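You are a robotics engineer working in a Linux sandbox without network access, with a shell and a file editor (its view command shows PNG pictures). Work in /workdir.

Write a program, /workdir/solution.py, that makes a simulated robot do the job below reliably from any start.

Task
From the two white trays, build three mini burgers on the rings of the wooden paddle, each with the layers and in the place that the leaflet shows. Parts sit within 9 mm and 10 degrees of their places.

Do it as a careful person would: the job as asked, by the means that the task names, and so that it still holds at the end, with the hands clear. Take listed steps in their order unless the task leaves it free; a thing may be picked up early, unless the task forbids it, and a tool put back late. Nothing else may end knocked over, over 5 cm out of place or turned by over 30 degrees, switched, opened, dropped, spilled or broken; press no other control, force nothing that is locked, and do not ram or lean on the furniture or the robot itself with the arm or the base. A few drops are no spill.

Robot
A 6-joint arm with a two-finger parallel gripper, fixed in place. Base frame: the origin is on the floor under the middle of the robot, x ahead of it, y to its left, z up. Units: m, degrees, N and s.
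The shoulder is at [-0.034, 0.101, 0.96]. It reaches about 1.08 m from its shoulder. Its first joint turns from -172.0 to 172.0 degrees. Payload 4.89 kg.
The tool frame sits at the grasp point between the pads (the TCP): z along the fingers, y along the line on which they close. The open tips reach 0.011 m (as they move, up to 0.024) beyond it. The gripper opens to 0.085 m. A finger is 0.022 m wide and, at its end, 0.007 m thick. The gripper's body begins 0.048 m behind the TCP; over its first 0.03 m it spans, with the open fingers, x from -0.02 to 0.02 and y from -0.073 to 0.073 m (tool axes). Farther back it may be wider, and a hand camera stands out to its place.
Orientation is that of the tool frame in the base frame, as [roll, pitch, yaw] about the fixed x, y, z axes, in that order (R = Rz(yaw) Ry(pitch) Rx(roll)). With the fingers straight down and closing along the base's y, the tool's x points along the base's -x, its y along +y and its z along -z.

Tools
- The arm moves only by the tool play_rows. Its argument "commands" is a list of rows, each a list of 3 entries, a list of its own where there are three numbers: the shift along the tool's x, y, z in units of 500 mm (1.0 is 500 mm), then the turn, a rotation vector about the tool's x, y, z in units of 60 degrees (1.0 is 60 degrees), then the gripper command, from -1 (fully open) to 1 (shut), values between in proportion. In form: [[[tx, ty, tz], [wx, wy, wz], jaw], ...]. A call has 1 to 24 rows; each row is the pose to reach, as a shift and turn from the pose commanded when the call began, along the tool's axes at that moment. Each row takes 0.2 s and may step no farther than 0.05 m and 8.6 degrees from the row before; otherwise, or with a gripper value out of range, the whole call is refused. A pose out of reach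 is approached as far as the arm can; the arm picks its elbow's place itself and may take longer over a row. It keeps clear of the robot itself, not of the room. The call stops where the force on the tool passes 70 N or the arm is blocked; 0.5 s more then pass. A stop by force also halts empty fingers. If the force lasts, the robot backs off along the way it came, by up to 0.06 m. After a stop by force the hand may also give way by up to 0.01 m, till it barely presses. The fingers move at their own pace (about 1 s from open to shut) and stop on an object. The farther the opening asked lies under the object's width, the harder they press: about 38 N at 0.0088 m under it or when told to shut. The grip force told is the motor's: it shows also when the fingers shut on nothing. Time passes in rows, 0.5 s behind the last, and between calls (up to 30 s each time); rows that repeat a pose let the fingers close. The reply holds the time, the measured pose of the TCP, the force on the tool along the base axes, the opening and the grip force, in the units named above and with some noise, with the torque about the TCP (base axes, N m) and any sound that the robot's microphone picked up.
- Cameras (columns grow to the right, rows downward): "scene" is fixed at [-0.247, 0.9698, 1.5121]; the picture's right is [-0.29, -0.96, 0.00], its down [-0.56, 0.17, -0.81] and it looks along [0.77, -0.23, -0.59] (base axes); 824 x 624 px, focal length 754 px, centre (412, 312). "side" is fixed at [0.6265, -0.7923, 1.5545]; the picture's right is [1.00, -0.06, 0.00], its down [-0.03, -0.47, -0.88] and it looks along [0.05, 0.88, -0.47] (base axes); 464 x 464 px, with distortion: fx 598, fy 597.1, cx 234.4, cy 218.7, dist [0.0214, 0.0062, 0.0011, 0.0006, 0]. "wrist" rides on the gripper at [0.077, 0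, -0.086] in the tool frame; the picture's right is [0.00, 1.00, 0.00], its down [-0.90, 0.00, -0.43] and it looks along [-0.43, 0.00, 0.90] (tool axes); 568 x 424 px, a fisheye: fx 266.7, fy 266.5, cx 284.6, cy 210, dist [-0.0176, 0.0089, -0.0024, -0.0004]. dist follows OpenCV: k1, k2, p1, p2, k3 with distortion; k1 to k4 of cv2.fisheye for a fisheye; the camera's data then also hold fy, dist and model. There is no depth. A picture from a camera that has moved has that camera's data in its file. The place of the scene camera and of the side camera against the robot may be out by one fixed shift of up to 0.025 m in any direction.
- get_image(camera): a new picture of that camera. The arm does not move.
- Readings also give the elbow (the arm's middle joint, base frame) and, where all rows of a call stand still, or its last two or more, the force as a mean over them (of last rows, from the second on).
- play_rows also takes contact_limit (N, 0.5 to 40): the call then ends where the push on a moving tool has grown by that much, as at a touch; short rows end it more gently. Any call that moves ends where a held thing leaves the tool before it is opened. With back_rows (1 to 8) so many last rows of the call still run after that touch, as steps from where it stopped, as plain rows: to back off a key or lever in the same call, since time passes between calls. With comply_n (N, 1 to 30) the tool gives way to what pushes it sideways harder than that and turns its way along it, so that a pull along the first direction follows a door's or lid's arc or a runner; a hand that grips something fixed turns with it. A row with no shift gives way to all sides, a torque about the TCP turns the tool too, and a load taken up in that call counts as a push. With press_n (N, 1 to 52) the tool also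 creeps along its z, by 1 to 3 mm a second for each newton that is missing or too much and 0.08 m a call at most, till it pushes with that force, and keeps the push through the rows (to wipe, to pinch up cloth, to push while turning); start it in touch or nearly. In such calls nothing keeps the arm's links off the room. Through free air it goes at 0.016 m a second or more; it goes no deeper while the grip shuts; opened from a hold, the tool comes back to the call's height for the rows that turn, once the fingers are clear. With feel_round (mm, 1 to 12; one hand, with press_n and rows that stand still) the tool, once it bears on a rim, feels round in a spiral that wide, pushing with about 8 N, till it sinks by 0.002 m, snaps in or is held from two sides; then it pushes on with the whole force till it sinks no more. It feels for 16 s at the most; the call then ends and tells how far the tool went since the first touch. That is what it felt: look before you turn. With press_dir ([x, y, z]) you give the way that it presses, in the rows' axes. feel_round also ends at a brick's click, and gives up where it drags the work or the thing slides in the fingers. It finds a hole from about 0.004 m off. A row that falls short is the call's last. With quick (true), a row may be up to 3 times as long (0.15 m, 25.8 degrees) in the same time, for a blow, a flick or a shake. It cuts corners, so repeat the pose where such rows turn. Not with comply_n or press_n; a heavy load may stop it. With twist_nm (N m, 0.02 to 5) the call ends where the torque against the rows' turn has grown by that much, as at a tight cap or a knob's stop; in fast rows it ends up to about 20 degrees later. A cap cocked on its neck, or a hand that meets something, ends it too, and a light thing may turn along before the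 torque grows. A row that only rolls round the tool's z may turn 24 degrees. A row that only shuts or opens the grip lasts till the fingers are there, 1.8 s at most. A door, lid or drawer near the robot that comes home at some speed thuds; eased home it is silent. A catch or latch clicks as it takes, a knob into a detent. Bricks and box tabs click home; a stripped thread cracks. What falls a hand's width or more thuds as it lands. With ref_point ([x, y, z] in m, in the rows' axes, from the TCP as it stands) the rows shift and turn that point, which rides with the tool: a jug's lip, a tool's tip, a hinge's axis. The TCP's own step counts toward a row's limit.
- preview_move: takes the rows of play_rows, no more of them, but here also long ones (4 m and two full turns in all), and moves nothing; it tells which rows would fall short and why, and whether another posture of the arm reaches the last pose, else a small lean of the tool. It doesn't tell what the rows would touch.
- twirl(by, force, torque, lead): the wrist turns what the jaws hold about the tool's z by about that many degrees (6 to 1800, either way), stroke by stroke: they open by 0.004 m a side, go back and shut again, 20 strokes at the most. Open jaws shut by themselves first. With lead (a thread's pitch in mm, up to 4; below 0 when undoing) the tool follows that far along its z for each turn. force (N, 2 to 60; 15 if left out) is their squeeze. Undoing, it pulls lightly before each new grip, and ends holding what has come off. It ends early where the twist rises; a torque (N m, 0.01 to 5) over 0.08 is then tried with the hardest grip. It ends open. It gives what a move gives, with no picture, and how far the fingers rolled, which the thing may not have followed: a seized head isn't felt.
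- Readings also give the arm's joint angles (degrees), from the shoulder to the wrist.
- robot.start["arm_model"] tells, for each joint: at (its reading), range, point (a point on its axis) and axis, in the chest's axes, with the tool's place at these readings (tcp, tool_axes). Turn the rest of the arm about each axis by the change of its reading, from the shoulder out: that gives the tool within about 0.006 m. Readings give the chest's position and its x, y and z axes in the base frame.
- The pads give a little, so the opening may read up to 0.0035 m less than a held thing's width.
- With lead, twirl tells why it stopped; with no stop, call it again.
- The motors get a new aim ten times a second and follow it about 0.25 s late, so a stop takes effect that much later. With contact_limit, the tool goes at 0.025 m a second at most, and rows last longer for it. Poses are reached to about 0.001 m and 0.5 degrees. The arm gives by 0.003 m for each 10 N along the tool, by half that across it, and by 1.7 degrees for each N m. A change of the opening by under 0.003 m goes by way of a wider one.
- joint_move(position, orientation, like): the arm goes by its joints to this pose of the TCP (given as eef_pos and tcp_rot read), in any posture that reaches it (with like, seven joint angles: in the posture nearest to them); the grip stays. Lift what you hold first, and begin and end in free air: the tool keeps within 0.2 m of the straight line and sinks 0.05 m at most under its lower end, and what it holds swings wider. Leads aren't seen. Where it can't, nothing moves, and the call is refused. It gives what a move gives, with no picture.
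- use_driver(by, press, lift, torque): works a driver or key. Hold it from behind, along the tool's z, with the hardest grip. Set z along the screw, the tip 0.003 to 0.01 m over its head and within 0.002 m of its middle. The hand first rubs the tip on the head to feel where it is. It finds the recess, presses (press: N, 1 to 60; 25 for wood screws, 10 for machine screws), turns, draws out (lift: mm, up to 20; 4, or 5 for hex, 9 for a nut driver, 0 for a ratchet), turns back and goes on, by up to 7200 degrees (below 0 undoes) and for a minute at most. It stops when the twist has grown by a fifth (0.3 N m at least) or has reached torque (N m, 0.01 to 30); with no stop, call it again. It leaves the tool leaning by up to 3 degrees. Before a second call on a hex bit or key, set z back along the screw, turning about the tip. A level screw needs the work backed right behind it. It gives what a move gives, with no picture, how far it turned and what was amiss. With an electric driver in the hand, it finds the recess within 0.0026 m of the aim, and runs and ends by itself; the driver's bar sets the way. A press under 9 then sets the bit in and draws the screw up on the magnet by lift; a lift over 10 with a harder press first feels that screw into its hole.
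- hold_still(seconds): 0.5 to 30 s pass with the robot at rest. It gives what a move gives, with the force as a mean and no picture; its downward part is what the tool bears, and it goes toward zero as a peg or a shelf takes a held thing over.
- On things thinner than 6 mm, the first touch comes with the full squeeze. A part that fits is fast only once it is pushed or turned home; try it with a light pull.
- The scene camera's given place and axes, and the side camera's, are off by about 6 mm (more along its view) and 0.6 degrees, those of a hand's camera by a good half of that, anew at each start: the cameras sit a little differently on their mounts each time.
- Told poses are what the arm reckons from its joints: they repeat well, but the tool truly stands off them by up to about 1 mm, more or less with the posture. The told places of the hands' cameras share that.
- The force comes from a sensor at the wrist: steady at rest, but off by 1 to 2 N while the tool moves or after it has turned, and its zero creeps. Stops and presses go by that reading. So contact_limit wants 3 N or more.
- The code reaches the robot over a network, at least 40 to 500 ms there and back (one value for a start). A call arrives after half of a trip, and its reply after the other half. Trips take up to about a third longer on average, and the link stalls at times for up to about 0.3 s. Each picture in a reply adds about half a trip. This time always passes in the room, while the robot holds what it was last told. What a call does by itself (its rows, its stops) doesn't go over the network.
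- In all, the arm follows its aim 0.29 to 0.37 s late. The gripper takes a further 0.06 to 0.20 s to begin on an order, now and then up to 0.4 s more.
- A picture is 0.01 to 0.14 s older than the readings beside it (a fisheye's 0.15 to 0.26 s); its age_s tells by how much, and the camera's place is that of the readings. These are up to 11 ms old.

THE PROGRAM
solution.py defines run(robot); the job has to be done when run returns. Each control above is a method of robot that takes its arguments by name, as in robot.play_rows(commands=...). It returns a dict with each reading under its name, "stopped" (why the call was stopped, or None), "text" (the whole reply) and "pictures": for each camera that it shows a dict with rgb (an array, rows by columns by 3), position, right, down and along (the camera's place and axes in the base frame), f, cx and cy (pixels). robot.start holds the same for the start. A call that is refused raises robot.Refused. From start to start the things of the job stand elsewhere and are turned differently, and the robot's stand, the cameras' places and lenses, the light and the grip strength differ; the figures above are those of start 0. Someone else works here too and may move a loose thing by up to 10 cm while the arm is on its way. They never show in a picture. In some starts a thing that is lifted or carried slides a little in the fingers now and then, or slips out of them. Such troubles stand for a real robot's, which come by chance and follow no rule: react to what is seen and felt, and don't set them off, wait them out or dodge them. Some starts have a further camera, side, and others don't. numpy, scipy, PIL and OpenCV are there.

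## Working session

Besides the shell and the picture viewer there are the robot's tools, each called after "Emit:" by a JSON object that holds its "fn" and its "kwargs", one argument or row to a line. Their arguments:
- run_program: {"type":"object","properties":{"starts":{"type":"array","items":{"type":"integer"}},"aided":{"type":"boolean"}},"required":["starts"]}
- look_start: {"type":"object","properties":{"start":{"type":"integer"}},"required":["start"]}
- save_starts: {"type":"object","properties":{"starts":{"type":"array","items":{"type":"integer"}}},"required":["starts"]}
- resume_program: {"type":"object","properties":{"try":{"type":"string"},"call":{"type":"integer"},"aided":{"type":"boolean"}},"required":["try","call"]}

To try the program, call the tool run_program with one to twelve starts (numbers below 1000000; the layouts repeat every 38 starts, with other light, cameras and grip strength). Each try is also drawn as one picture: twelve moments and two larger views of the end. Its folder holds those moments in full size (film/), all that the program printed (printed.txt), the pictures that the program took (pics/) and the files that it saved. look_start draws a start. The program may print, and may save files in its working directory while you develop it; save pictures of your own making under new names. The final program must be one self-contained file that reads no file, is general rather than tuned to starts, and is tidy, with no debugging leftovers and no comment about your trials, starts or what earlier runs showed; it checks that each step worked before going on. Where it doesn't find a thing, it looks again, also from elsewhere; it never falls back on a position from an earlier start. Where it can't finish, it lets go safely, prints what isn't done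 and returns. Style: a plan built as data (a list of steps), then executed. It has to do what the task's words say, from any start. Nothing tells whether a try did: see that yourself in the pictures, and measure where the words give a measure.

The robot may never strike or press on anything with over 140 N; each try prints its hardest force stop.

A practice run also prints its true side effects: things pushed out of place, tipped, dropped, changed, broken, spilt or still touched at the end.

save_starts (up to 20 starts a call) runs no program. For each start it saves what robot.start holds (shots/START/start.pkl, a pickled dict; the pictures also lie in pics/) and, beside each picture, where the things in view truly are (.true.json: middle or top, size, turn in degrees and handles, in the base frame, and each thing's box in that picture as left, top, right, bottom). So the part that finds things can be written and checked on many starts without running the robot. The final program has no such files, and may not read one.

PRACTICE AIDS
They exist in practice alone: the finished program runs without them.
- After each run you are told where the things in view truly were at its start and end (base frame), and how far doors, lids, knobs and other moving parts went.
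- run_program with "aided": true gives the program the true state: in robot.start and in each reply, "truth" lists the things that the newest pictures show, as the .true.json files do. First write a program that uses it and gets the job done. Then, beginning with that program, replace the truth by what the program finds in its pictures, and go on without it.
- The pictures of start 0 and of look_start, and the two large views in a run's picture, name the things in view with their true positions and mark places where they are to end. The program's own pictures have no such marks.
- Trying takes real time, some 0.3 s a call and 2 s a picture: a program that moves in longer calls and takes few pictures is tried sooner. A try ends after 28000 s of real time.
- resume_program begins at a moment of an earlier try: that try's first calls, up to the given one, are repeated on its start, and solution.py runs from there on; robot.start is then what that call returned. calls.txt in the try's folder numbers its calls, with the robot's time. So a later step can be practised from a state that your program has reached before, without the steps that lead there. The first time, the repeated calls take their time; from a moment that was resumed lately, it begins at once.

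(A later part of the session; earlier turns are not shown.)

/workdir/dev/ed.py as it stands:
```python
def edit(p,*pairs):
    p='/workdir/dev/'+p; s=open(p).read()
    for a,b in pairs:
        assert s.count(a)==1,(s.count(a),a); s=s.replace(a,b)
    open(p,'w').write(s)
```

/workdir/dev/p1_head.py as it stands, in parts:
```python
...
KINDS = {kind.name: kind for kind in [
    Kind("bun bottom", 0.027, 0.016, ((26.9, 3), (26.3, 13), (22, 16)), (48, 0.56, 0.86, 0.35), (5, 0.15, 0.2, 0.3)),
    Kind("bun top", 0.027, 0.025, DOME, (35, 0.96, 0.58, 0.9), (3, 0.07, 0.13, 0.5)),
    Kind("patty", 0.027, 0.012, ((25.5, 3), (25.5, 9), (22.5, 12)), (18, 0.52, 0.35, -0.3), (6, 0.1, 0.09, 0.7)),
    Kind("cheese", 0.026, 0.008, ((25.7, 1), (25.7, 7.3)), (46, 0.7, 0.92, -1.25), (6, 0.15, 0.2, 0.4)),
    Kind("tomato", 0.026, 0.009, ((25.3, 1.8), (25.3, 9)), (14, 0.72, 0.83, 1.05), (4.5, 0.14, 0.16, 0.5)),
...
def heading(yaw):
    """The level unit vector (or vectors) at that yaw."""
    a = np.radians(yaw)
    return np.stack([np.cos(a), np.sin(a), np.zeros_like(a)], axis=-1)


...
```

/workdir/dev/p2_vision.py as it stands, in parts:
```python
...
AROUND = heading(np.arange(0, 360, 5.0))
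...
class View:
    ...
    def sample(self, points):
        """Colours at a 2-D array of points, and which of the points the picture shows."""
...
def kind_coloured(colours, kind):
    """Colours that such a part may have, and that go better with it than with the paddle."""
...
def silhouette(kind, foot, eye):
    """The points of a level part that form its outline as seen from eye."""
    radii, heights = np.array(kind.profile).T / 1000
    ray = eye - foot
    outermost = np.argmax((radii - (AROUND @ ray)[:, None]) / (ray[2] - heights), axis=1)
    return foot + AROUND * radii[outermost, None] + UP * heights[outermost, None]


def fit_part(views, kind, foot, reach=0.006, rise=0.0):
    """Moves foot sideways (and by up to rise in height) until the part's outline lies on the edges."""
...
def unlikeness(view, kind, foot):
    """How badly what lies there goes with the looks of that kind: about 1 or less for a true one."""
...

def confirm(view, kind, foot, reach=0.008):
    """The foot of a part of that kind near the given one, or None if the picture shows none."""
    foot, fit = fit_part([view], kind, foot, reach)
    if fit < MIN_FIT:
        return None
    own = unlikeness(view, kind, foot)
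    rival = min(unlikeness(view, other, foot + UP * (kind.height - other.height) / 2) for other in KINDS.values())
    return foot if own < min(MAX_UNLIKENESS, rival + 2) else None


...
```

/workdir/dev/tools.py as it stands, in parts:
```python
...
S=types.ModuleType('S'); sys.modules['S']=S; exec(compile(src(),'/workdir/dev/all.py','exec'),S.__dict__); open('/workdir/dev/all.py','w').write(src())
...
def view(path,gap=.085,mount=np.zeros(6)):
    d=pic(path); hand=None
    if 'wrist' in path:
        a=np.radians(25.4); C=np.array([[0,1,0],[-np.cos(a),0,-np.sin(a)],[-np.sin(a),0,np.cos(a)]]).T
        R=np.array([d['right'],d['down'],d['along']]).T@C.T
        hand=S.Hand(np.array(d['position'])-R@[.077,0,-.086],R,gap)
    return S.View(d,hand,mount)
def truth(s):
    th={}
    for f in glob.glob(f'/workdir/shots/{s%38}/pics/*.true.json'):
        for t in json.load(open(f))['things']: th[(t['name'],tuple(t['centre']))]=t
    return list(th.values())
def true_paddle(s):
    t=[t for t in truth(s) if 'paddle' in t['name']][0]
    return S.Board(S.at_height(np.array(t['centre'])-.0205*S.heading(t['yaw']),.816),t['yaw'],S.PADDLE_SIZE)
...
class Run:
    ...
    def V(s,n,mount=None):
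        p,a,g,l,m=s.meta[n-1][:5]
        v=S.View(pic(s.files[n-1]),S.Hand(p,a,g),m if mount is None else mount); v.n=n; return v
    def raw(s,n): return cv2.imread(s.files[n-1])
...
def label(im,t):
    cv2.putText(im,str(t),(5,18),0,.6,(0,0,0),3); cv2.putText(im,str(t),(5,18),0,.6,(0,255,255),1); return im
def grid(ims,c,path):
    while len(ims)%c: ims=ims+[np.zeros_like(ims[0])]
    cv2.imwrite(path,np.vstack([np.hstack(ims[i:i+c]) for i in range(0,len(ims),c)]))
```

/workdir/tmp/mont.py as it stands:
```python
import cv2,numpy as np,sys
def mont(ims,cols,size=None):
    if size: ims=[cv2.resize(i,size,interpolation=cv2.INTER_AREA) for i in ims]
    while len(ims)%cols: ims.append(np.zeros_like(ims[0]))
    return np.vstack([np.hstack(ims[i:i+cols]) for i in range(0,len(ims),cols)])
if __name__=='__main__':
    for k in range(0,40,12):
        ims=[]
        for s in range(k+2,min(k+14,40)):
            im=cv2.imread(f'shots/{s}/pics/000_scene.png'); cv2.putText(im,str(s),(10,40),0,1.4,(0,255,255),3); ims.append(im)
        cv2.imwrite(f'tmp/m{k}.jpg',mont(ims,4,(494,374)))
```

Emit:
{"fn": "run_program", "kwargs": {
  "starts": [0,20],
  "aided": true
}}

```text
start 0: the program ran to its end; ended at 727 s after 348 calls; force stops 0; side effects: none; picture: runs/007_start0/film.png
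truly, at the start (base frame, m): serving paddle middle [0.687, 0.585, 0.808], turned -45.0 degrees; mini bun bottom middle [0.351, 0.801, 0.812], turned -126.0 degrees; fried mini patty middle [0.377, 0.709, 0.81], turned 3.0 degrees; cheese round middle [0.815, 0.278, 0.808], turned 2.0 degrees; fried mini patty middle [0.423, 0.758, 0.81], turned 144.0 degrees; onion slice middle [0.886, 0.243, 0.808], turned -136.0 degrees; mini bun top middle [0.438, 0.65, 0.816], turned 50.0 degrees; mini bun bottom middle [0.344, 0.936, 0.808], turned 7.0 degrees; cucumber slice middle [0.771, 0.377, 0.808], turned 144.0 degrees; fried mini patty middle [0.469, 0.806, 0.81], turned -75.0 degrees; cheese round middle [0.681, 0.421, 0.804], turned 13.0 degrees; small tomato slice middle [0.958, 0.101, 0.804], turned -63.0 degrees; mini bun top middle [0.529, 0.554, 0.812], turned 110.0 degrees; mini bun bottom middle [0.408, 0.865, 0.812], turned -122.0 degrees; small tomato slice middle [1.054, 0.24, 0.804], turned 169.0 degrees; fried mini patty middle [0.863, 0.325, 0.81], turned 143.0 degrees
truly, at the end (base frame, m): serving paddle middle [0.687, 0.585, 0.808], turned -45.0 degrees; mini bun bottom middle [0.67, 0.601, 0.824], turned -125.0 degrees; fried mini patty middle [0.607, 0.663, 0.858], turned 79.0 degrees; cheese round middle [0.671, 0.6, 0.857], turned 77.0 degrees; fried mini patty middle [0.67, 0.601, 0.847], turned -170.0 degrees; onion slice middle [0.608, 0.664, 0.868], turned -137.0 degrees; mini bun top middle [0.733, 0.537, 0.883], turned 71.0 degrees; mini bun bottom middle [0.734, 0.536, 0.824], turned 45.0 degrees; cucumber slice middle [0.673, 0.598, 0.836], turned 144.0 degrees; fried mini patty middle [0.608, 0.663, 0.838], turned -155.0 degrees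; cheese round middle [0.607, 0.664, 0.848], turned 12.0 degrees; small tomato slice middle [0.671, 0.601, 0.865], turned -62.0 degrees; mini bun top middle [0.671, 0.599, 0.882], turned 109.0 degrees; mini bun bottom middle [0.607, 0.663, 0.824], turned -66.0 degrees; small tomato slice middle [0.735, 0.535, 0.836], turned 145.0 degrees; fried mini patty middle [0.733, 0.536, 0.847], turned -167.0 degrees
Setback with the bun bottom as layer 1 on ring 3: the bun bottom is not where it was.
Setback with the tomato as layer 2 on ring 3: the paddle does not show where it was.
All three burgers are built.

start 20: the program ran to its end; ended at 989 s after 434 calls; force stops 0; side effects: none; picture: runs/007_start20/film.png
truly, at the start (base frame, m): serving paddle middle [0.525, 0.501, 0.808], turned -48.0 degrees; mini bun bottom middle [0.105, 0.742, 0.808], turned -24.0 degrees; fried mini patty middle [0.235, 0.646, 0.81], turned 2.0 degrees; cheese round middle [0.839, 0.149, 0.804], turned 155.0 degrees; fried mini patty middle [0.283, 0.693, 0.81], turned 143.0 degrees; onion slice middle [0.734, 0.147, 0.808], turned 49.0 degrees; mini bun top middle [0.385, 0.493, 0.812], turned 126.0 degrees; mini bun bottom middle [0.196, 0.851, 0.808], turned -63.0 degrees; cucumber slice middle [0.801, 0.287, 0.808], turned 13.0 degrees; fried mini patty middle [0.446, 0.417, 0.806], turned 19.0 degrees; cheese round middle [0.502, 0.347, 0.804], turned -67.0 degrees; small tomato slice middle [0.614, 0.268, 0.808], turned -45.0 degrees; mini bun top middle [0.385, 0.674, 0.816], turned 138.0 degrees; mini bun bottom middle [0.27, 0.801, 0.812], turned -123.0 degrees; small tomato slice middle [0.883, 0.071, 0.804], turned -167.0 degrees; fried mini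 patty middle [0.721, 0.255, 0.81], turned 143.0 degrees
truly, at the end (base frame, m): serving paddle middle [0.525, 0.501, 0.808], turned -48.0 degrees; mini bun bottom middle [0.571, 0.453, 0.824], turned -27.0 degrees; fried mini patty middle [0.45, 0.583, 0.858], turned 75.0 degrees; cheese round middle [0.511, 0.517, 0.857], turned 152.0 degrees; fried mini patty middle [0.511, 0.517, 0.847], turned -169.0 degrees; onion slice middle [0.734, 0.147, 0.808], turned 49.0 degrees; mini bun top middle [0.428, 0.409, 0.812], turned 125.0 degrees; mini bun bottom middle [0.51, 0.519, 0.824], turned -65.0 degrees; cucumber slice middle [0.511, 0.516, 0.836], turned 100.0 degrees; fried mini patty middle [0.449, 0.584, 0.838], turned 17.0 degrees; cheese round middle [0.449, 0.584, 0.848], turned -64.0 degrees; small tomato slice middle [0.614, 0.268, 0.808], turned -45.0 degrees; mini bun top middle [0.451, 0.583, 0.885], turned 177.0 degrees; mini bun bottom middle [0.45, 0.584, 0.824], turned 175.0 degrees; small tomato slice middle [0.883, 0.071, 0.804], turned -167.0 degrees; fried mini patty middle [0.721, 0.255, 0.81], turned 143.0 degrees
Setback with the bun bottom as layer 1 on ring 2: the fingers find no room round the tomato.
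Setback with the bun bottom as layer 1 on ring 2: the fingers find no room round the tomato.
Setback with the bun bottom as layer 1 on ring 2: the fingers find no room round the tomato.
Setback with the tomato as layer 2 on ring 3: the fingers find no room round the tomato.
Setback with the tomato as layer 2 on ring 3: the fingers find no room round the tomato.
Setback with the tomato as layer 2 on ring 3: the fingers find no room round the tomato.
Setback with the tomato as layer 2 on ring 3: the fingers find no room round the tomato.
Setback with the tomato as layer 2 on ring 3: the fingers find no room round the tomato.
Setback with the tomato as layer 2 on ring 3: the fingers find no room round the tomato.
Setback with the tomato as layer 2 on ring 3: the fingers find no room round the tomato.
Setback with the tomato as layer 5 on ring 2: the fingers find no room round the tomato.
Setback with the tomato as layer 5 on ring 2: the fingers find no room round the tomato.
Setback with the tomato as layer 5 on ring 2: the fingers find no room round the tomato.
Setback with the tomato as layer 5 on ring 2: the fingers find no room round the tomato.
Setback with the tomato as layer 5 on ring 2: the fingers find no room round the tomato.
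Setback with the tomato as layer 5 on ring 2: the fingers find no room round the tomato.
Setback with the tomato as layer 5 on ring 2: the fingers find no room round the tomato.
Setback with the bun top as layer 6 on ring 1: the bun top is not where it was.
Not done: tomato as layer 2 on ring 3; patty as layer 3 on ring 3; onion as layer 4 on ring 3; tomato as layer 5 on ring 2; cucumber as layer 5 on ring 3; bun top as layer 6 on ring 2; bun top as layer 6 on ring 3.
```

```bash
cd /workdir/runs/007_start20; grep -E '< survey|calibrate_mount' trace.txt | head -3 | fold -w 220; grep -n -m1 '> tidy_up' trace.txt; grep -A24 -m1 '> tidy_up' trace.txt | cut -c1-200; grep -A12 -m1 '> perform \[, tomato' trace.txt | cut -c1-200; python3 - <<'EOF'
import sys; sys.path.insert(0,'/workdir/dev')
from tools import *
print([t for t in truth(20) if 'tomato' in t['name']])
EOF
```

```text
   0.0   calibrate_mount [[V2, V3, V4, V5], B([0.512, 0.5161, 0.816],-48.0)] -> [[-0.0024, 0.0013, -0.0007, -0.0021, 0.0007, 0.0006], B([0.513, 0.5158, 0.816],-47.1), 0.1098] 
  66.0 < survey [<tomato [0.884, 0.0696, 0.8]>, <bun top [0.3871, 0.4919, 0.8]>, <bun top [0.3381, 0.7482, 0.804]>, <cheese [0.5036, 0.3466, 0.8]>, <patty [0.4476, 0.4162, 0.8]>, <bun bottom [0.1073, 0.7411, 0.8]>, <bun 
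top [0.3887, 0.6752, 0.804]>, <cucumber [0.7709, 0.0304, 0.8]>, <bun bottom [0.1982, 0.8513, 0.8]>, <cheese [0.8407, 0.1482, 0.8]>, <tomato [0.615, 0.2665, 0.804]>, <onion [0.7093, 0.362, 0.804]>, <cucumber [0.8027, 0.28
62, 0.804]>, <onion [0.7353, 0.1461, 0.804]>, <patty [0.7228, 0.2541, 0.804]>, <patty [0.2853, 0.6931, 0.804]>, <patty [0.2371, 0.6447, 0.804]>, <bun bottom [0.2719, 0.8015, 0.804]>, <tomato [0.6659, 0.598, 0.8177] perch
ed astray>][B([0.284, 0.6933, 0.809],-44.8), B([0.722, 0.2535, 0.809],-44.6)]Counter()
30: 102.4 > tidy_up []
 102.4 > tidy_up []
 102.4 > free_hand []
 102.4 > pick [, <tomato [0.6659, 0.598, 0.8177] perched astray>]
 102.4   choose_grip [, <tomato [0.6659, 0.598, 0.8177] perched astray>, []] -> P([0.6659, 0.598, 0.8177],135,0) room=119.9
 105.1   confirm [V24, tomato, [0.6659, 0.598, 0.8177], 0.014] -> [0.671, 0.5976, 0.8177] d=5.1 fit=0.42 unl=1.8 rival=14.6 onion by=refresh
 105.1   find_parts [[V24]] -> [<tomato [0.6893, 0.618, 0.8046]>, <tomato [0.7537, 0.703, 0.8046]>, <tomato [0.7479, 0.7292, 0.8046]>] 
 105.1   choose_grip [, <tomato [0.671, 0.5976, 0.8177] perched astray>, []] -> P([0.671, 0.5976, 0.8177],135,0) room=124.0
 110.4   feel_down [, P([0.671, 0.5976, 0.8187],135,0), 0] -> True dz=3.8 dxy=0.4 gap=0.0627 F=[0.3, 0.1, 1.9]
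 110.4   choose_grip [, <tomato [0.671, 0.5976, 0.8177] perched astray>, [135]] -> P([0.671, 0.5976, 0.8177],160,0) room=91.5
 113.0   confirm [V25, tomato, [0.671, 0.5976, 0.8177], 0.014] -> [0.6632, 0.6022, 0.8177] d=9.1 fit=0.47 unl=1.9 rival=13.5 onion by=refresh
 113.0   find_parts [[V25]] -> [<tomato [0.6861, 0.6148, 0.8046]>] 
 113.0   choose_grip [, <tomato [0.6632, 0.6022, 0.8177] perched astray>, [135]] -> P([0.6632, 0.6022, 0.8177],160,0) room=85.4
 118.0   feel_down [, P([0.6632, 0.6022, 0.8187],160,0), 0] -> True dz=3.8 dxy=0.6 gap=0.0627 F=[-0.3, -0.2, 2.3]
 118.0   choose_grip [, <tomato [0.6632, 0.6022, 0.8177] perched astray>, [135, 160]] -> P([0.6632, 0.6022, 0.8177],185,0) room=82.4
 120.7   confirm [V26, tomato, [0.6632, 0.6022, 0.8177], 0.014] -> [0.659, 0.6133, 0.8177] d=11.9 fit=0.46 unl=1.2 rival=12.5 bun top by=refresh
 120.7   find_parts [[V26]] -> [<tomato [0.6726, 0.5962, 0.8046]>] 
 120.7   choose_grip [, <tomato [0.659, 0.6133, 0.8177] perched astray>, [135, 160]] -> P([0.659, 0.6133, 0.8177],185,0) room=77.8
 125.8   feel_down [, P([0.659, 0.6133, 0.8187],185,0), 0] -> True dz=4.5 dxy=0.7 gap=0.0627 F=[-0.2, 0.2, 2.3]
 125.8   choose_grip [, <tomato [0.659, 0.6133, 0.8177] perched astray>, [135, 160, 185]] -> P([0.659, 0.6133, 0.8177],210,0) room=79.8
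 128.5   confirm [V27, tomato, [0.659, 0.6133, 0.8177], 0.014] -> [0.6647, 0.6018, 0.8177] d=12.9 fit=0.40 unl=1.5 rival=13.6 bun top by=refresh
 128.5   find_parts [[V27]] -> [] 
 128.5   choose_grip [, <tomato [0.6647, 0.6018, 0.8177] perched astray>, [135, 160, 185]] -> P([0.6647, 0.6018, 0.8177],210,0) room=86.6
 133.9   feel_down [, P([0.6647, 0.6018, 0.8187],210,0), 0] -> True dz=3.9 dxy=0.7 gap=0.0627 F=[-0.1, 0.2, 0.9]
 133.9 !! tidy_up Setback('the fingers find no room round the tomato')
 133.9 > tidy_up []
 312.2 > perform [, tomato as layer 2 on ring 3]
 312.2 > pick [, <tomato [0.6631, 0.6015, 0.8177] perched astray>]
 312.2   choose_grip [, <tomato [0.6631, 0.6015, 0.8177] perched astray>, []] -> P([0.6631, 0.6015, 0.8177],315,0) room=69.7
 315.2   confirm [V53, tomato, [0.6631, 0.6015, 0.8177], 0.014] -> [0.6671, 0.5965, 0.8177] d=6.4 fit=0.38 unl=0.8 rival=11.3 bun bottom by=refresh
 315.2   find_parts [[V53]] -> [<tomato [0.6928, 0.6145, 0.8046]>] 
 315.2   choose_grip [, <tomato [0.6671, 0.5965, 0.8177] perched astray>, []] -> P([0.6671, 0.5965, 0.8177],315,0) room=69.9
 320.2   feel_down [, P([0.6671, 0.5965, 0.8187],315,0), 0] -> True dz=4.2 dxy=0.6 gap=0.0624 F=[0.2, 0.3, 1.0]
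 320.2   choose_grip [, <tomato [0.6671, 0.5965, 0.8177] perched astray>, [315]] -> P([0.6671, 0.5965, 0.8177],340,0) room=69.8
 322.9   confirm [V54, tomato, [0.6671, 0.5965, 0.8177], 0.014] -> [0.6701, 0.5961, 0.8177] d=3.0 fit=0.37 unl=0.5 rival=11.6 bun bottom by=refresh
 322.9   confirm [V54, tomato, [0.7537, 0.703, 0.8]] -> [0.7502, 0.7065, 0.8] d=4.9 fit=0.39 unl=0.9 rival=10.3 cheese by=refresh
 322.9   find_parts [[V54]] -> [<tomato [0.6913, 0.6113, 0.8046]>, <tomato [0.7778, 0.7149, 0.8046]>] 
 322.9   choose_grip [, <tomato [0.6701, 0.5961, 0.8177] perched astray>, [315]] -> P([0.6701, 0.5961, 0.8177],340,0) room=71.1
 327.6   feel_down [, P([0.6701, 0.5961, 0.8187],340,0), 0] -> True dz=4.6 dxy=0.1 gap=0.0624 F=[0.1, -0.5, 1.8]
[{'name': 'small tomato slice', 'centre': [0.614, 0.268, 0.808], 'size': [0.052, 0.052, 0.009], 'yaw': -45.0, 'tilt': 0, 'foot_top_z': [0.804, 0.813], 'box': [603, 249, 632, 269]}, {'name': 'small tomato slice', 'centre': [0.883, 0.071, 0.804], 'size': [0.052, 0.052, 0.009], 'yaw': -167.0, 'tilt': 0, 'foot_top_z': [0.8, 0.809], 'box': [646, 175, 671, 191]}]
```

```bash
cd /workdir; cat > tmp/a.py <<'EOF'
import sys; sys.path.insert(0,'/workdir/dev')
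from tools import *
r=Run(sys.argv[1]); ns=[int(x) for x in sys.argv[2:]]
grid([label(r.raw(n),n) for n in ns],3 if len(ns)!=4 and len(ns)>2 else min(2,len(ns)),'/workdir/tmp/m1.png')
EOF
cp tmp/a.py dev/show.py; python3 dev/show.py 007_start20 8 24 26
cat > dev/stats.py <<'EOF'
import sys,re,numpy as np,collections
D=collections.defaultdict(list); P=collections.defaultdict(list)
for d in sys.argv[1:]:
    for l in open(d+'/trace.txt'):
        m=re.search(r'confirm \[V(\d+), ([a-z ]+),.*-> (None)?.*?(?:err=([\d.]+) )?d=([\d.]+) fit=([\d.]+) unl=(\S+) rival=(\S+) .*by=(\w+)',l)
        if m:
            e=re.search(r'err=([\d.]+)',l)
            D[m[9],m[2]].append((float(e[1]) if e else np.nan,float(m[5]),float(m[6]),float(m[7]),float(m[8])-float(m[7]),m[3] is not None))
            if m[3] or (e and float(e[1])>3.2): print(d.split('/')[-1],l.strip()[:190])
        m=re.search(r'confirm_paddle V\d+ (\w+).* d=([\d.]+) fit=([\d.]+) wood=([\d.]+) by=(\w+)',l)
        if m:
            P[m[5]].append([float(m[i]) for i in (2,3,4)])
            if m[1]=='False' or float(m[2])>4: print(d.split('/')[-1],l.strip())
import warnings; warnings.simplefilter('ignore')
for k in sorted(D):
    a=np.array(D[k]); ok=a[a[:,5]==0]
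    if len(ok): print(f"{k[0]:12}{k[1]:11} n={len(a):3} miss={int(a[:,5].sum())} err {np.nanmedian(ok[:,0]):.1f}/{np.nanmax(ok[:,0]):.1f} d {np.median(ok[:,1]):.1f}/{ok[:,1].max():.1f} fit {np.median(ok[:,2]):.2f}/{ok[:,2].min():.2f} unl {np.median(ok[:,3]):.1f}/{ok[:,3].max():.1f} margin {ok[:,4].min():.1f}")
for k in P: a=np.array(P[k]); print(k,len(a),'d',np.median(a[:,0]),a[:,0].max(),'fit',np.median(a[:,1]),a[:,1].min(),'wood',np.median(a[:,2]),a[:,2].min())
EOF
python3 dev/stats.py runs/007*
```

```text
007_start0 129.6   confirm [V26, bun bottom, [0.3439, 0.9364, 0.8], 0.014] -> None d=14.6 fit=0.16 unl=278.0 rival=12.6 onion by=refresh
007_start0 342.4   confirm_paddle V62 False B([0.672, 0.5951, 0.816],-44.6) d=3.4 fit=0.32 wood=0.98 by=place
007_start0 534.1   confirm [V89, onion, [0.7352, 0.5358, 0.853], 0.014] -> None d=1.6 fit=0.72 unl=7.8 rival=16.2 bun bottom by=place
007_start20 78.3   confirm [V20, patty, [0.2371, 0.6447, 0.804]] -> [0.2384, 0.6449, 0.804] err=3.6 d=1.3 fit=0.67 unl=0.2 rival=5.5 tomato by=refresh
007_start20 202.1   confirm [V37, bun bottom, [0.1981, 0.8514, 0.8], 0.014] -> [0.1995, 0.8504, 0.8] err=3.6 d=1.8 fit=0.76 unl=1.1 rival=3.7 cucumber by=refresh
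007_start20 222.0   confirm [V39, bun bottom, [0.5121, 0.5175, 0.816], 0.014] -> [0.5135, 0.5175, 0.816] err=3.8 d=1.4 fit=0.69 unl=1.3 rival=4.9 cheese by=place
007_start20 253.4   confirm [V43, bun bottom, [0.5729, 0.4511, 0.816], 0.014] -> [0.5745, 0.4516, 0.816] err=3.8 d=1.7 fit=0.70 unl=1.0 rival=5.1 cheese by=place
007_start20 284.2   confirm [V48, bun bottom, [0.5731, 0.4509, 0.816], 0.012] -> [0.574, 0.4516, 0.816] err=3.3 d=1.1 fit=0.61 unl=0.8 rival=3.6 cucumber by=check_stack
007_start20 288.8   confirm [V49, cheese, [0.8407, 0.1482, 0.8]] -> [0.8425, 0.1477, 0.8] err=3.8 d=1.9 fit=0.76 unl=1.1 rival=4.4 cucumber by=refresh
007_start20 873.8   confirm [V133, cucumber, [0.7648, 0.5999, 0.8]] -> None d=1.4 fit=0.43 unl=5.1 rival=10.6 bun bottom by=refresh
007_start20 882.0   confirm [V134, cucumber, [0.7648, 0.5999, 0.8]] -> None d=2.6 fit=0.44 unl=5.4 rival=10.8 bun bottom by=refresh
007_start20 911.2   confirm [V138, cucumber, [0.766, 0.6024, 0.8]] -> None d=3.5 fit=0.45 unl=5.1 rival=10.6 bun bottom by=refresh
007_start20 919.5   confirm [V139, cucumber, [0.766, 0.6024, 0.8]] -> None d=6.1 fit=0.47 unl=5.3 rival=10.6 bun bottom by=refresh
007_start20 948.0   confirm [V143, bun top, [0.3878, 0.492, 0.8], 0.014] -> None d=16.1 fit=0.13 unl=707.4 rival=12.4 onion by=refresh
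check_stack bun bottom  n= 43 miss=0 err 2.2/3.3 d 1.1/2.2 fit 0.60/0.56 unl 0.6/0.9 margin 2.8
check_stack bun top     n=  7 miss=0 err 1.1/3.0 d 1.6/3.0 fit 0.71/0.70 unl 0.2/0.3 margin 4.4
check_stack cheese      n= 19 miss=0 err 2.8/3.2 d 1.7/2.0 fit 0.64/0.58 unl 0.4/1.6 margin 2.2
check_stack cucumber    n= 16 miss=0 err 2.1/2.4 d 1.8/2.2 fit 0.71/0.66 unl 1.5/1.6 margin 6.2
check_stack onion       n= 15 miss=0 err 1.5/1.8 d 2.0/2.2 fit 0.59/0.56 unl 0.8/2.5 margin 8.4
check_stack patty       n= 26 miss=0 err 1.7/2.4 d 1.4/2.3 fit 0.60/0.58 unl 0.6/1.2 margin 3.0
check_stack tomato      n=  6 miss=0 err 0.8/1.5 d 0.9/1.9 fit 0.71/0.70 unl 0.5/0.5 margin 10.2
place       bun bottom  n=  6 miss=0 err 2.1/3.8 d 1.2/2.3 fit 0.70/0.67 unl 1.1/1.3 margin 3.6
place       bun top     n=  4 miss=0 err 0.5/1.8 d 0.9/1.9 fit 0.68/0.60 unl 0.4/1.0 margin 6.3
place       cheese      n=  4 miss=0 err 1.9/2.0 d 1.2/2.0 fit 0.70/0.59 unl 0.9/1.3 margin 2.6
place       cucumber    n=  3 miss=0 err 1.6/2.2 d 2.2/2.4 fit 0.77/0.76 unl 0.8/0.9 margin 11.0
place       onion       n=  3 miss=1 err 1.7/1.7 d 1.9/1.9 fit 0.75/0.74 unl 1.5/1.7 margin 19.0
place       patty       n=  7 miss=0 err 1.5/2.7 d 1.3/2.4 fit 0.60/0.47 unl 0.7/0.8 margin 2.6
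place       tomato      n=  2 miss=0 err 1.6/1.7 d 1.9/2.3 fit 0.79/0.78 unl 0.5/0.8 margin 4.1
refresh     bun bottom  n= 11 miss=1 err 1.2/3.6 d 1.0/4.5 fit 0.75/0.69 unl 0.4/1.3 margin 2.6
refresh     bun top     n= 15 miss=1 err 1.2/3.0 d 1.6/5.6 fit 0.68/0.59 unl 0.3/0.5 margin 3.9
refresh     cheese      n=  8 miss=0 err 1.2/3.8 d 0.8/2.5 fit 0.81/0.75 unl 0.3/1.1 margin 2.7
refresh     cucumber    n= 12 miss=4 err 1.6/2.0 d 0.6/2.8 fit 0.69/0.41 unl 0.5/5.0 margin 4.8
refresh     onion       n=  6 miss=0 err 1.2/1.7 d 1.0/1.4 fit 0.70/0.65 unl 0.2/0.6 margin 28.8
refresh     patty       n= 15 miss=0 err 1.1/3.6 d 0.8/1.8 fit 0.76/0.67 unl 0.3/0.6 margin 1.9
refresh     tomato      n= 84 miss=0 err 1.6/2.2 d 1.4/15.6 fit 0.39/0.37 unl 0.7/1.9 margin 6.5
place 29 d 0.8 3.4 fit 0.74 0.32 wood 1.0 0.88
view_paddle 47 d 0.2 0.9 fit 0.67 0.55 wood 1.0 0.93
```

View /workdir/tmp/m1.png

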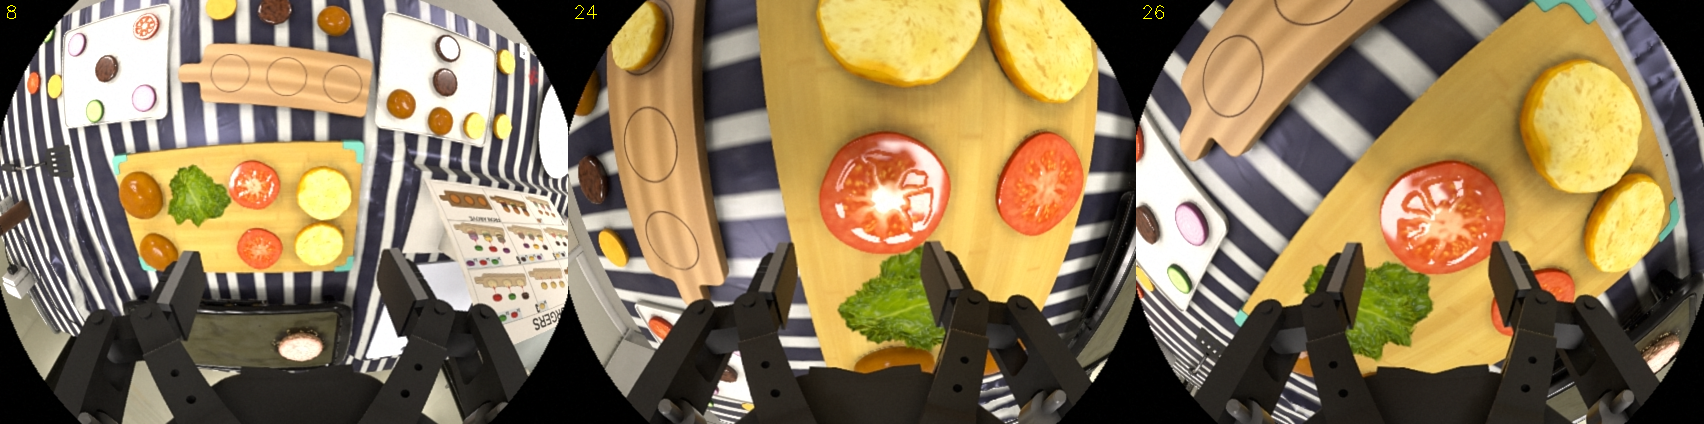

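```bash
cd /workdir/dev; python3 - <<'EOF'
from ed import edit
edit('p2_vision.py',
('''def confirm(view''','''def overflow(view, kind, foot):
    """The share of the outline beyond which the part's colour goes on, as it does on a larger thing."""
    colours, seen = view.sample(silhouette(kind, foot, view.position) + AROUND * np.array([0.003, 0.004, 0.005])[:, None, None])
    return (kind_coloured(colours, kind) & seen).sum() / max(seen.sum(), 1)


def confirm(view'''))
EOF
cat > replay.py <<'EOF'
from tools import *
import re,collections,functools
def calls(d):
    r=Run(d); V=functools.lru_cache(4)(r.V)
    for l in open(r.d+'/trace.txt'):
        m=re.search(r'confirm \[V(\d+), ([a-z ]+), (\[.*?\])(?:, ([\d.]+))?\].*by=(\w+)',l)
        if m: yield V(int(m[1])),S.KINDS[m[2]],np.array(eval(m[3])),float(m[4] or .008),m[5],l
if __name__=='__main__':
    D=collections.defaultdict(list)
    for d in sys.argv[1:]:
        d=d.rstrip('/').split('/')[-1]; T=true_paddle(int(d.split('start')[1]))
        for v,k,f,reach,by,l in calls(d):
            ft,fit=S.fit_part([v],k,f,reach); u=S.unlikeness(v,k,ft); ok=S.confirm(v,k,f,reach) is not None
            if (f-T.centre)@S.heading(45)>.13: by='FALSE'
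            elif not ok: print(d,v.n,k.name,by,round(fit,2),round(u,1),round(S.overflow(v,k,ft),2))
            if ok or by=='FALSE': D[by,k.name].append((fit,u,S.overflow(v,k,ft),ok))
    for k in sorted(D):
        a=np.array(D[k]); print(f"{k[0]:12}{k[1]:11} n={len(a):3} ok={int(a[:,3].sum()):3}",' '.join(f"{n} {np.round(np.percentile(a[:,i],[0,50,100]),2)}" for i,n in enumerate(('fit','unl','over'))))
EOF
python3 replay.py 007_start0 007_start20; python3 show.py 007_start0 62 89 26
```

```text
007_start0 26 bun bottom refresh 0.16 278.1 0.0
007_start0 89 onion place 0.72 7.8 0.0
007_start20 143 bun top refresh 0.13 707.2 0.0
FALSE       cucumber    n=  7 ok=  3 fit [0.41 0.44 0.47] unl [4.82 5.13 5.44] over [0.66 0.67 0.68]
FALSE       tomato      n= 79 ok= 79 fit [0.37 0.39 0.47] unl [0.37 0.75 1.9 ] over [0.48 0.53 0.6 ]
check_stack bun bottom  n= 43 ok= 43 fit [0.55 0.6  0.65] unl [0.46 0.59 0.87] over [0.   0.   0.04]
check_stack bun top     n=  7 ok=  7 fit [0.7  0.71 0.73] unl [0.14 0.15 0.32] over [0.   0.   0.06]
check_stack cheese      n= 19 ok= 19 fit [0.58 0.64 0.65] unl [0.16 0.44 1.58] over [0.   0.   0.18]
check_stack cucumber    n= 16 ok= 16 fit [0.66 0.71 0.71] unl [0.37 1.48 1.65] over [0. 0. 0.]
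check_stack onion       n= 15 ok= 15 fit [0.56 0.59 0.66] unl [0.57 0.74 2.52] over [0.   0.   0.01]
check_stack patty       n= 26 ok= 26 fit [0.57 0.6  0.62] unl [0.21 0.55 1.21] over [0.   0.   0.11]
check_stack tomato      n=  6 ok=  6 fit [0.7  0.71 0.73] unl [0.28 0.5  0.53] over [0. 0. 0.]
place       bun bottom  n=  6 ok=  6 fit [0.67 0.7  0.73] unl [0.68 1.04 1.32] over [0.   0.   0.02]
place       bun top     n=  4 ok=  4 fit [0.6  0.67 0.76] unl [0.23 0.44 1.01] over [0.   0.07 0.15]
place       cheese      n=  4 ok=  4 fit [0.59 0.7  0.78] unl [0.55 0.93 1.3 ] over [0.09 0.25 0.44]
place       cucumber    n=  3 ok=  3 fit [0.76 0.77 0.81] unl [0.64 0.77 0.87] over [0. 0. 0.]
place       onion       n=  2 ok=  2 fit [0.74 0.75 0.75] unl [1.38 1.55 1.72] over [0. 0. 0.]
place       patty       n=  7 ok=  7 fit [0.47 0.6  0.68] unl [0.42 0.69 0.8 ] over [0.02 0.17 0.41]
place       tomato      n=  2 ok=  2 fit [0.78 0.79 0.79] unl [0.2  0.51 0.83] over [0.   0.   0.01]
refresh     bun bottom  n= 10 ok= 10 fit [0.69 0.75 0.78] unl [0.07 0.45 1.31] over [0. 0. 0.]
refresh     bun top     n= 14 ok= 14 fit [0.59 0.67 0.82] unl [0.16 0.31 0.52] over [0. 0. 0.]
refresh     cheese      n=  8 ok=  8 fit [0.75 0.81 0.82] unl [0.26 0.37 1.04] over [0. 0. 0.]
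refresh     cucumber    n=  5 ok=  5 fit [0.67 0.71 0.77] unl [0.23 0.35 0.51] over [0. 0. 0.]
refresh     onion       n=  6 ok=  6 fit [0.65 0.7  0.74] unl [0.13 0.25 0.58] over [0. 0. 0.]
refresh     patty       n= 15 ok= 15 fit [0.67 0.76 0.8 ] unl [0.08 0.26 0.56] over [0. 0. 0.]
refresh     tomato      n=  5 ok=  5 fit [0.81 0.83 0.85] unl [0.14 0.23 0.85] over [0. 0. 0.]
```

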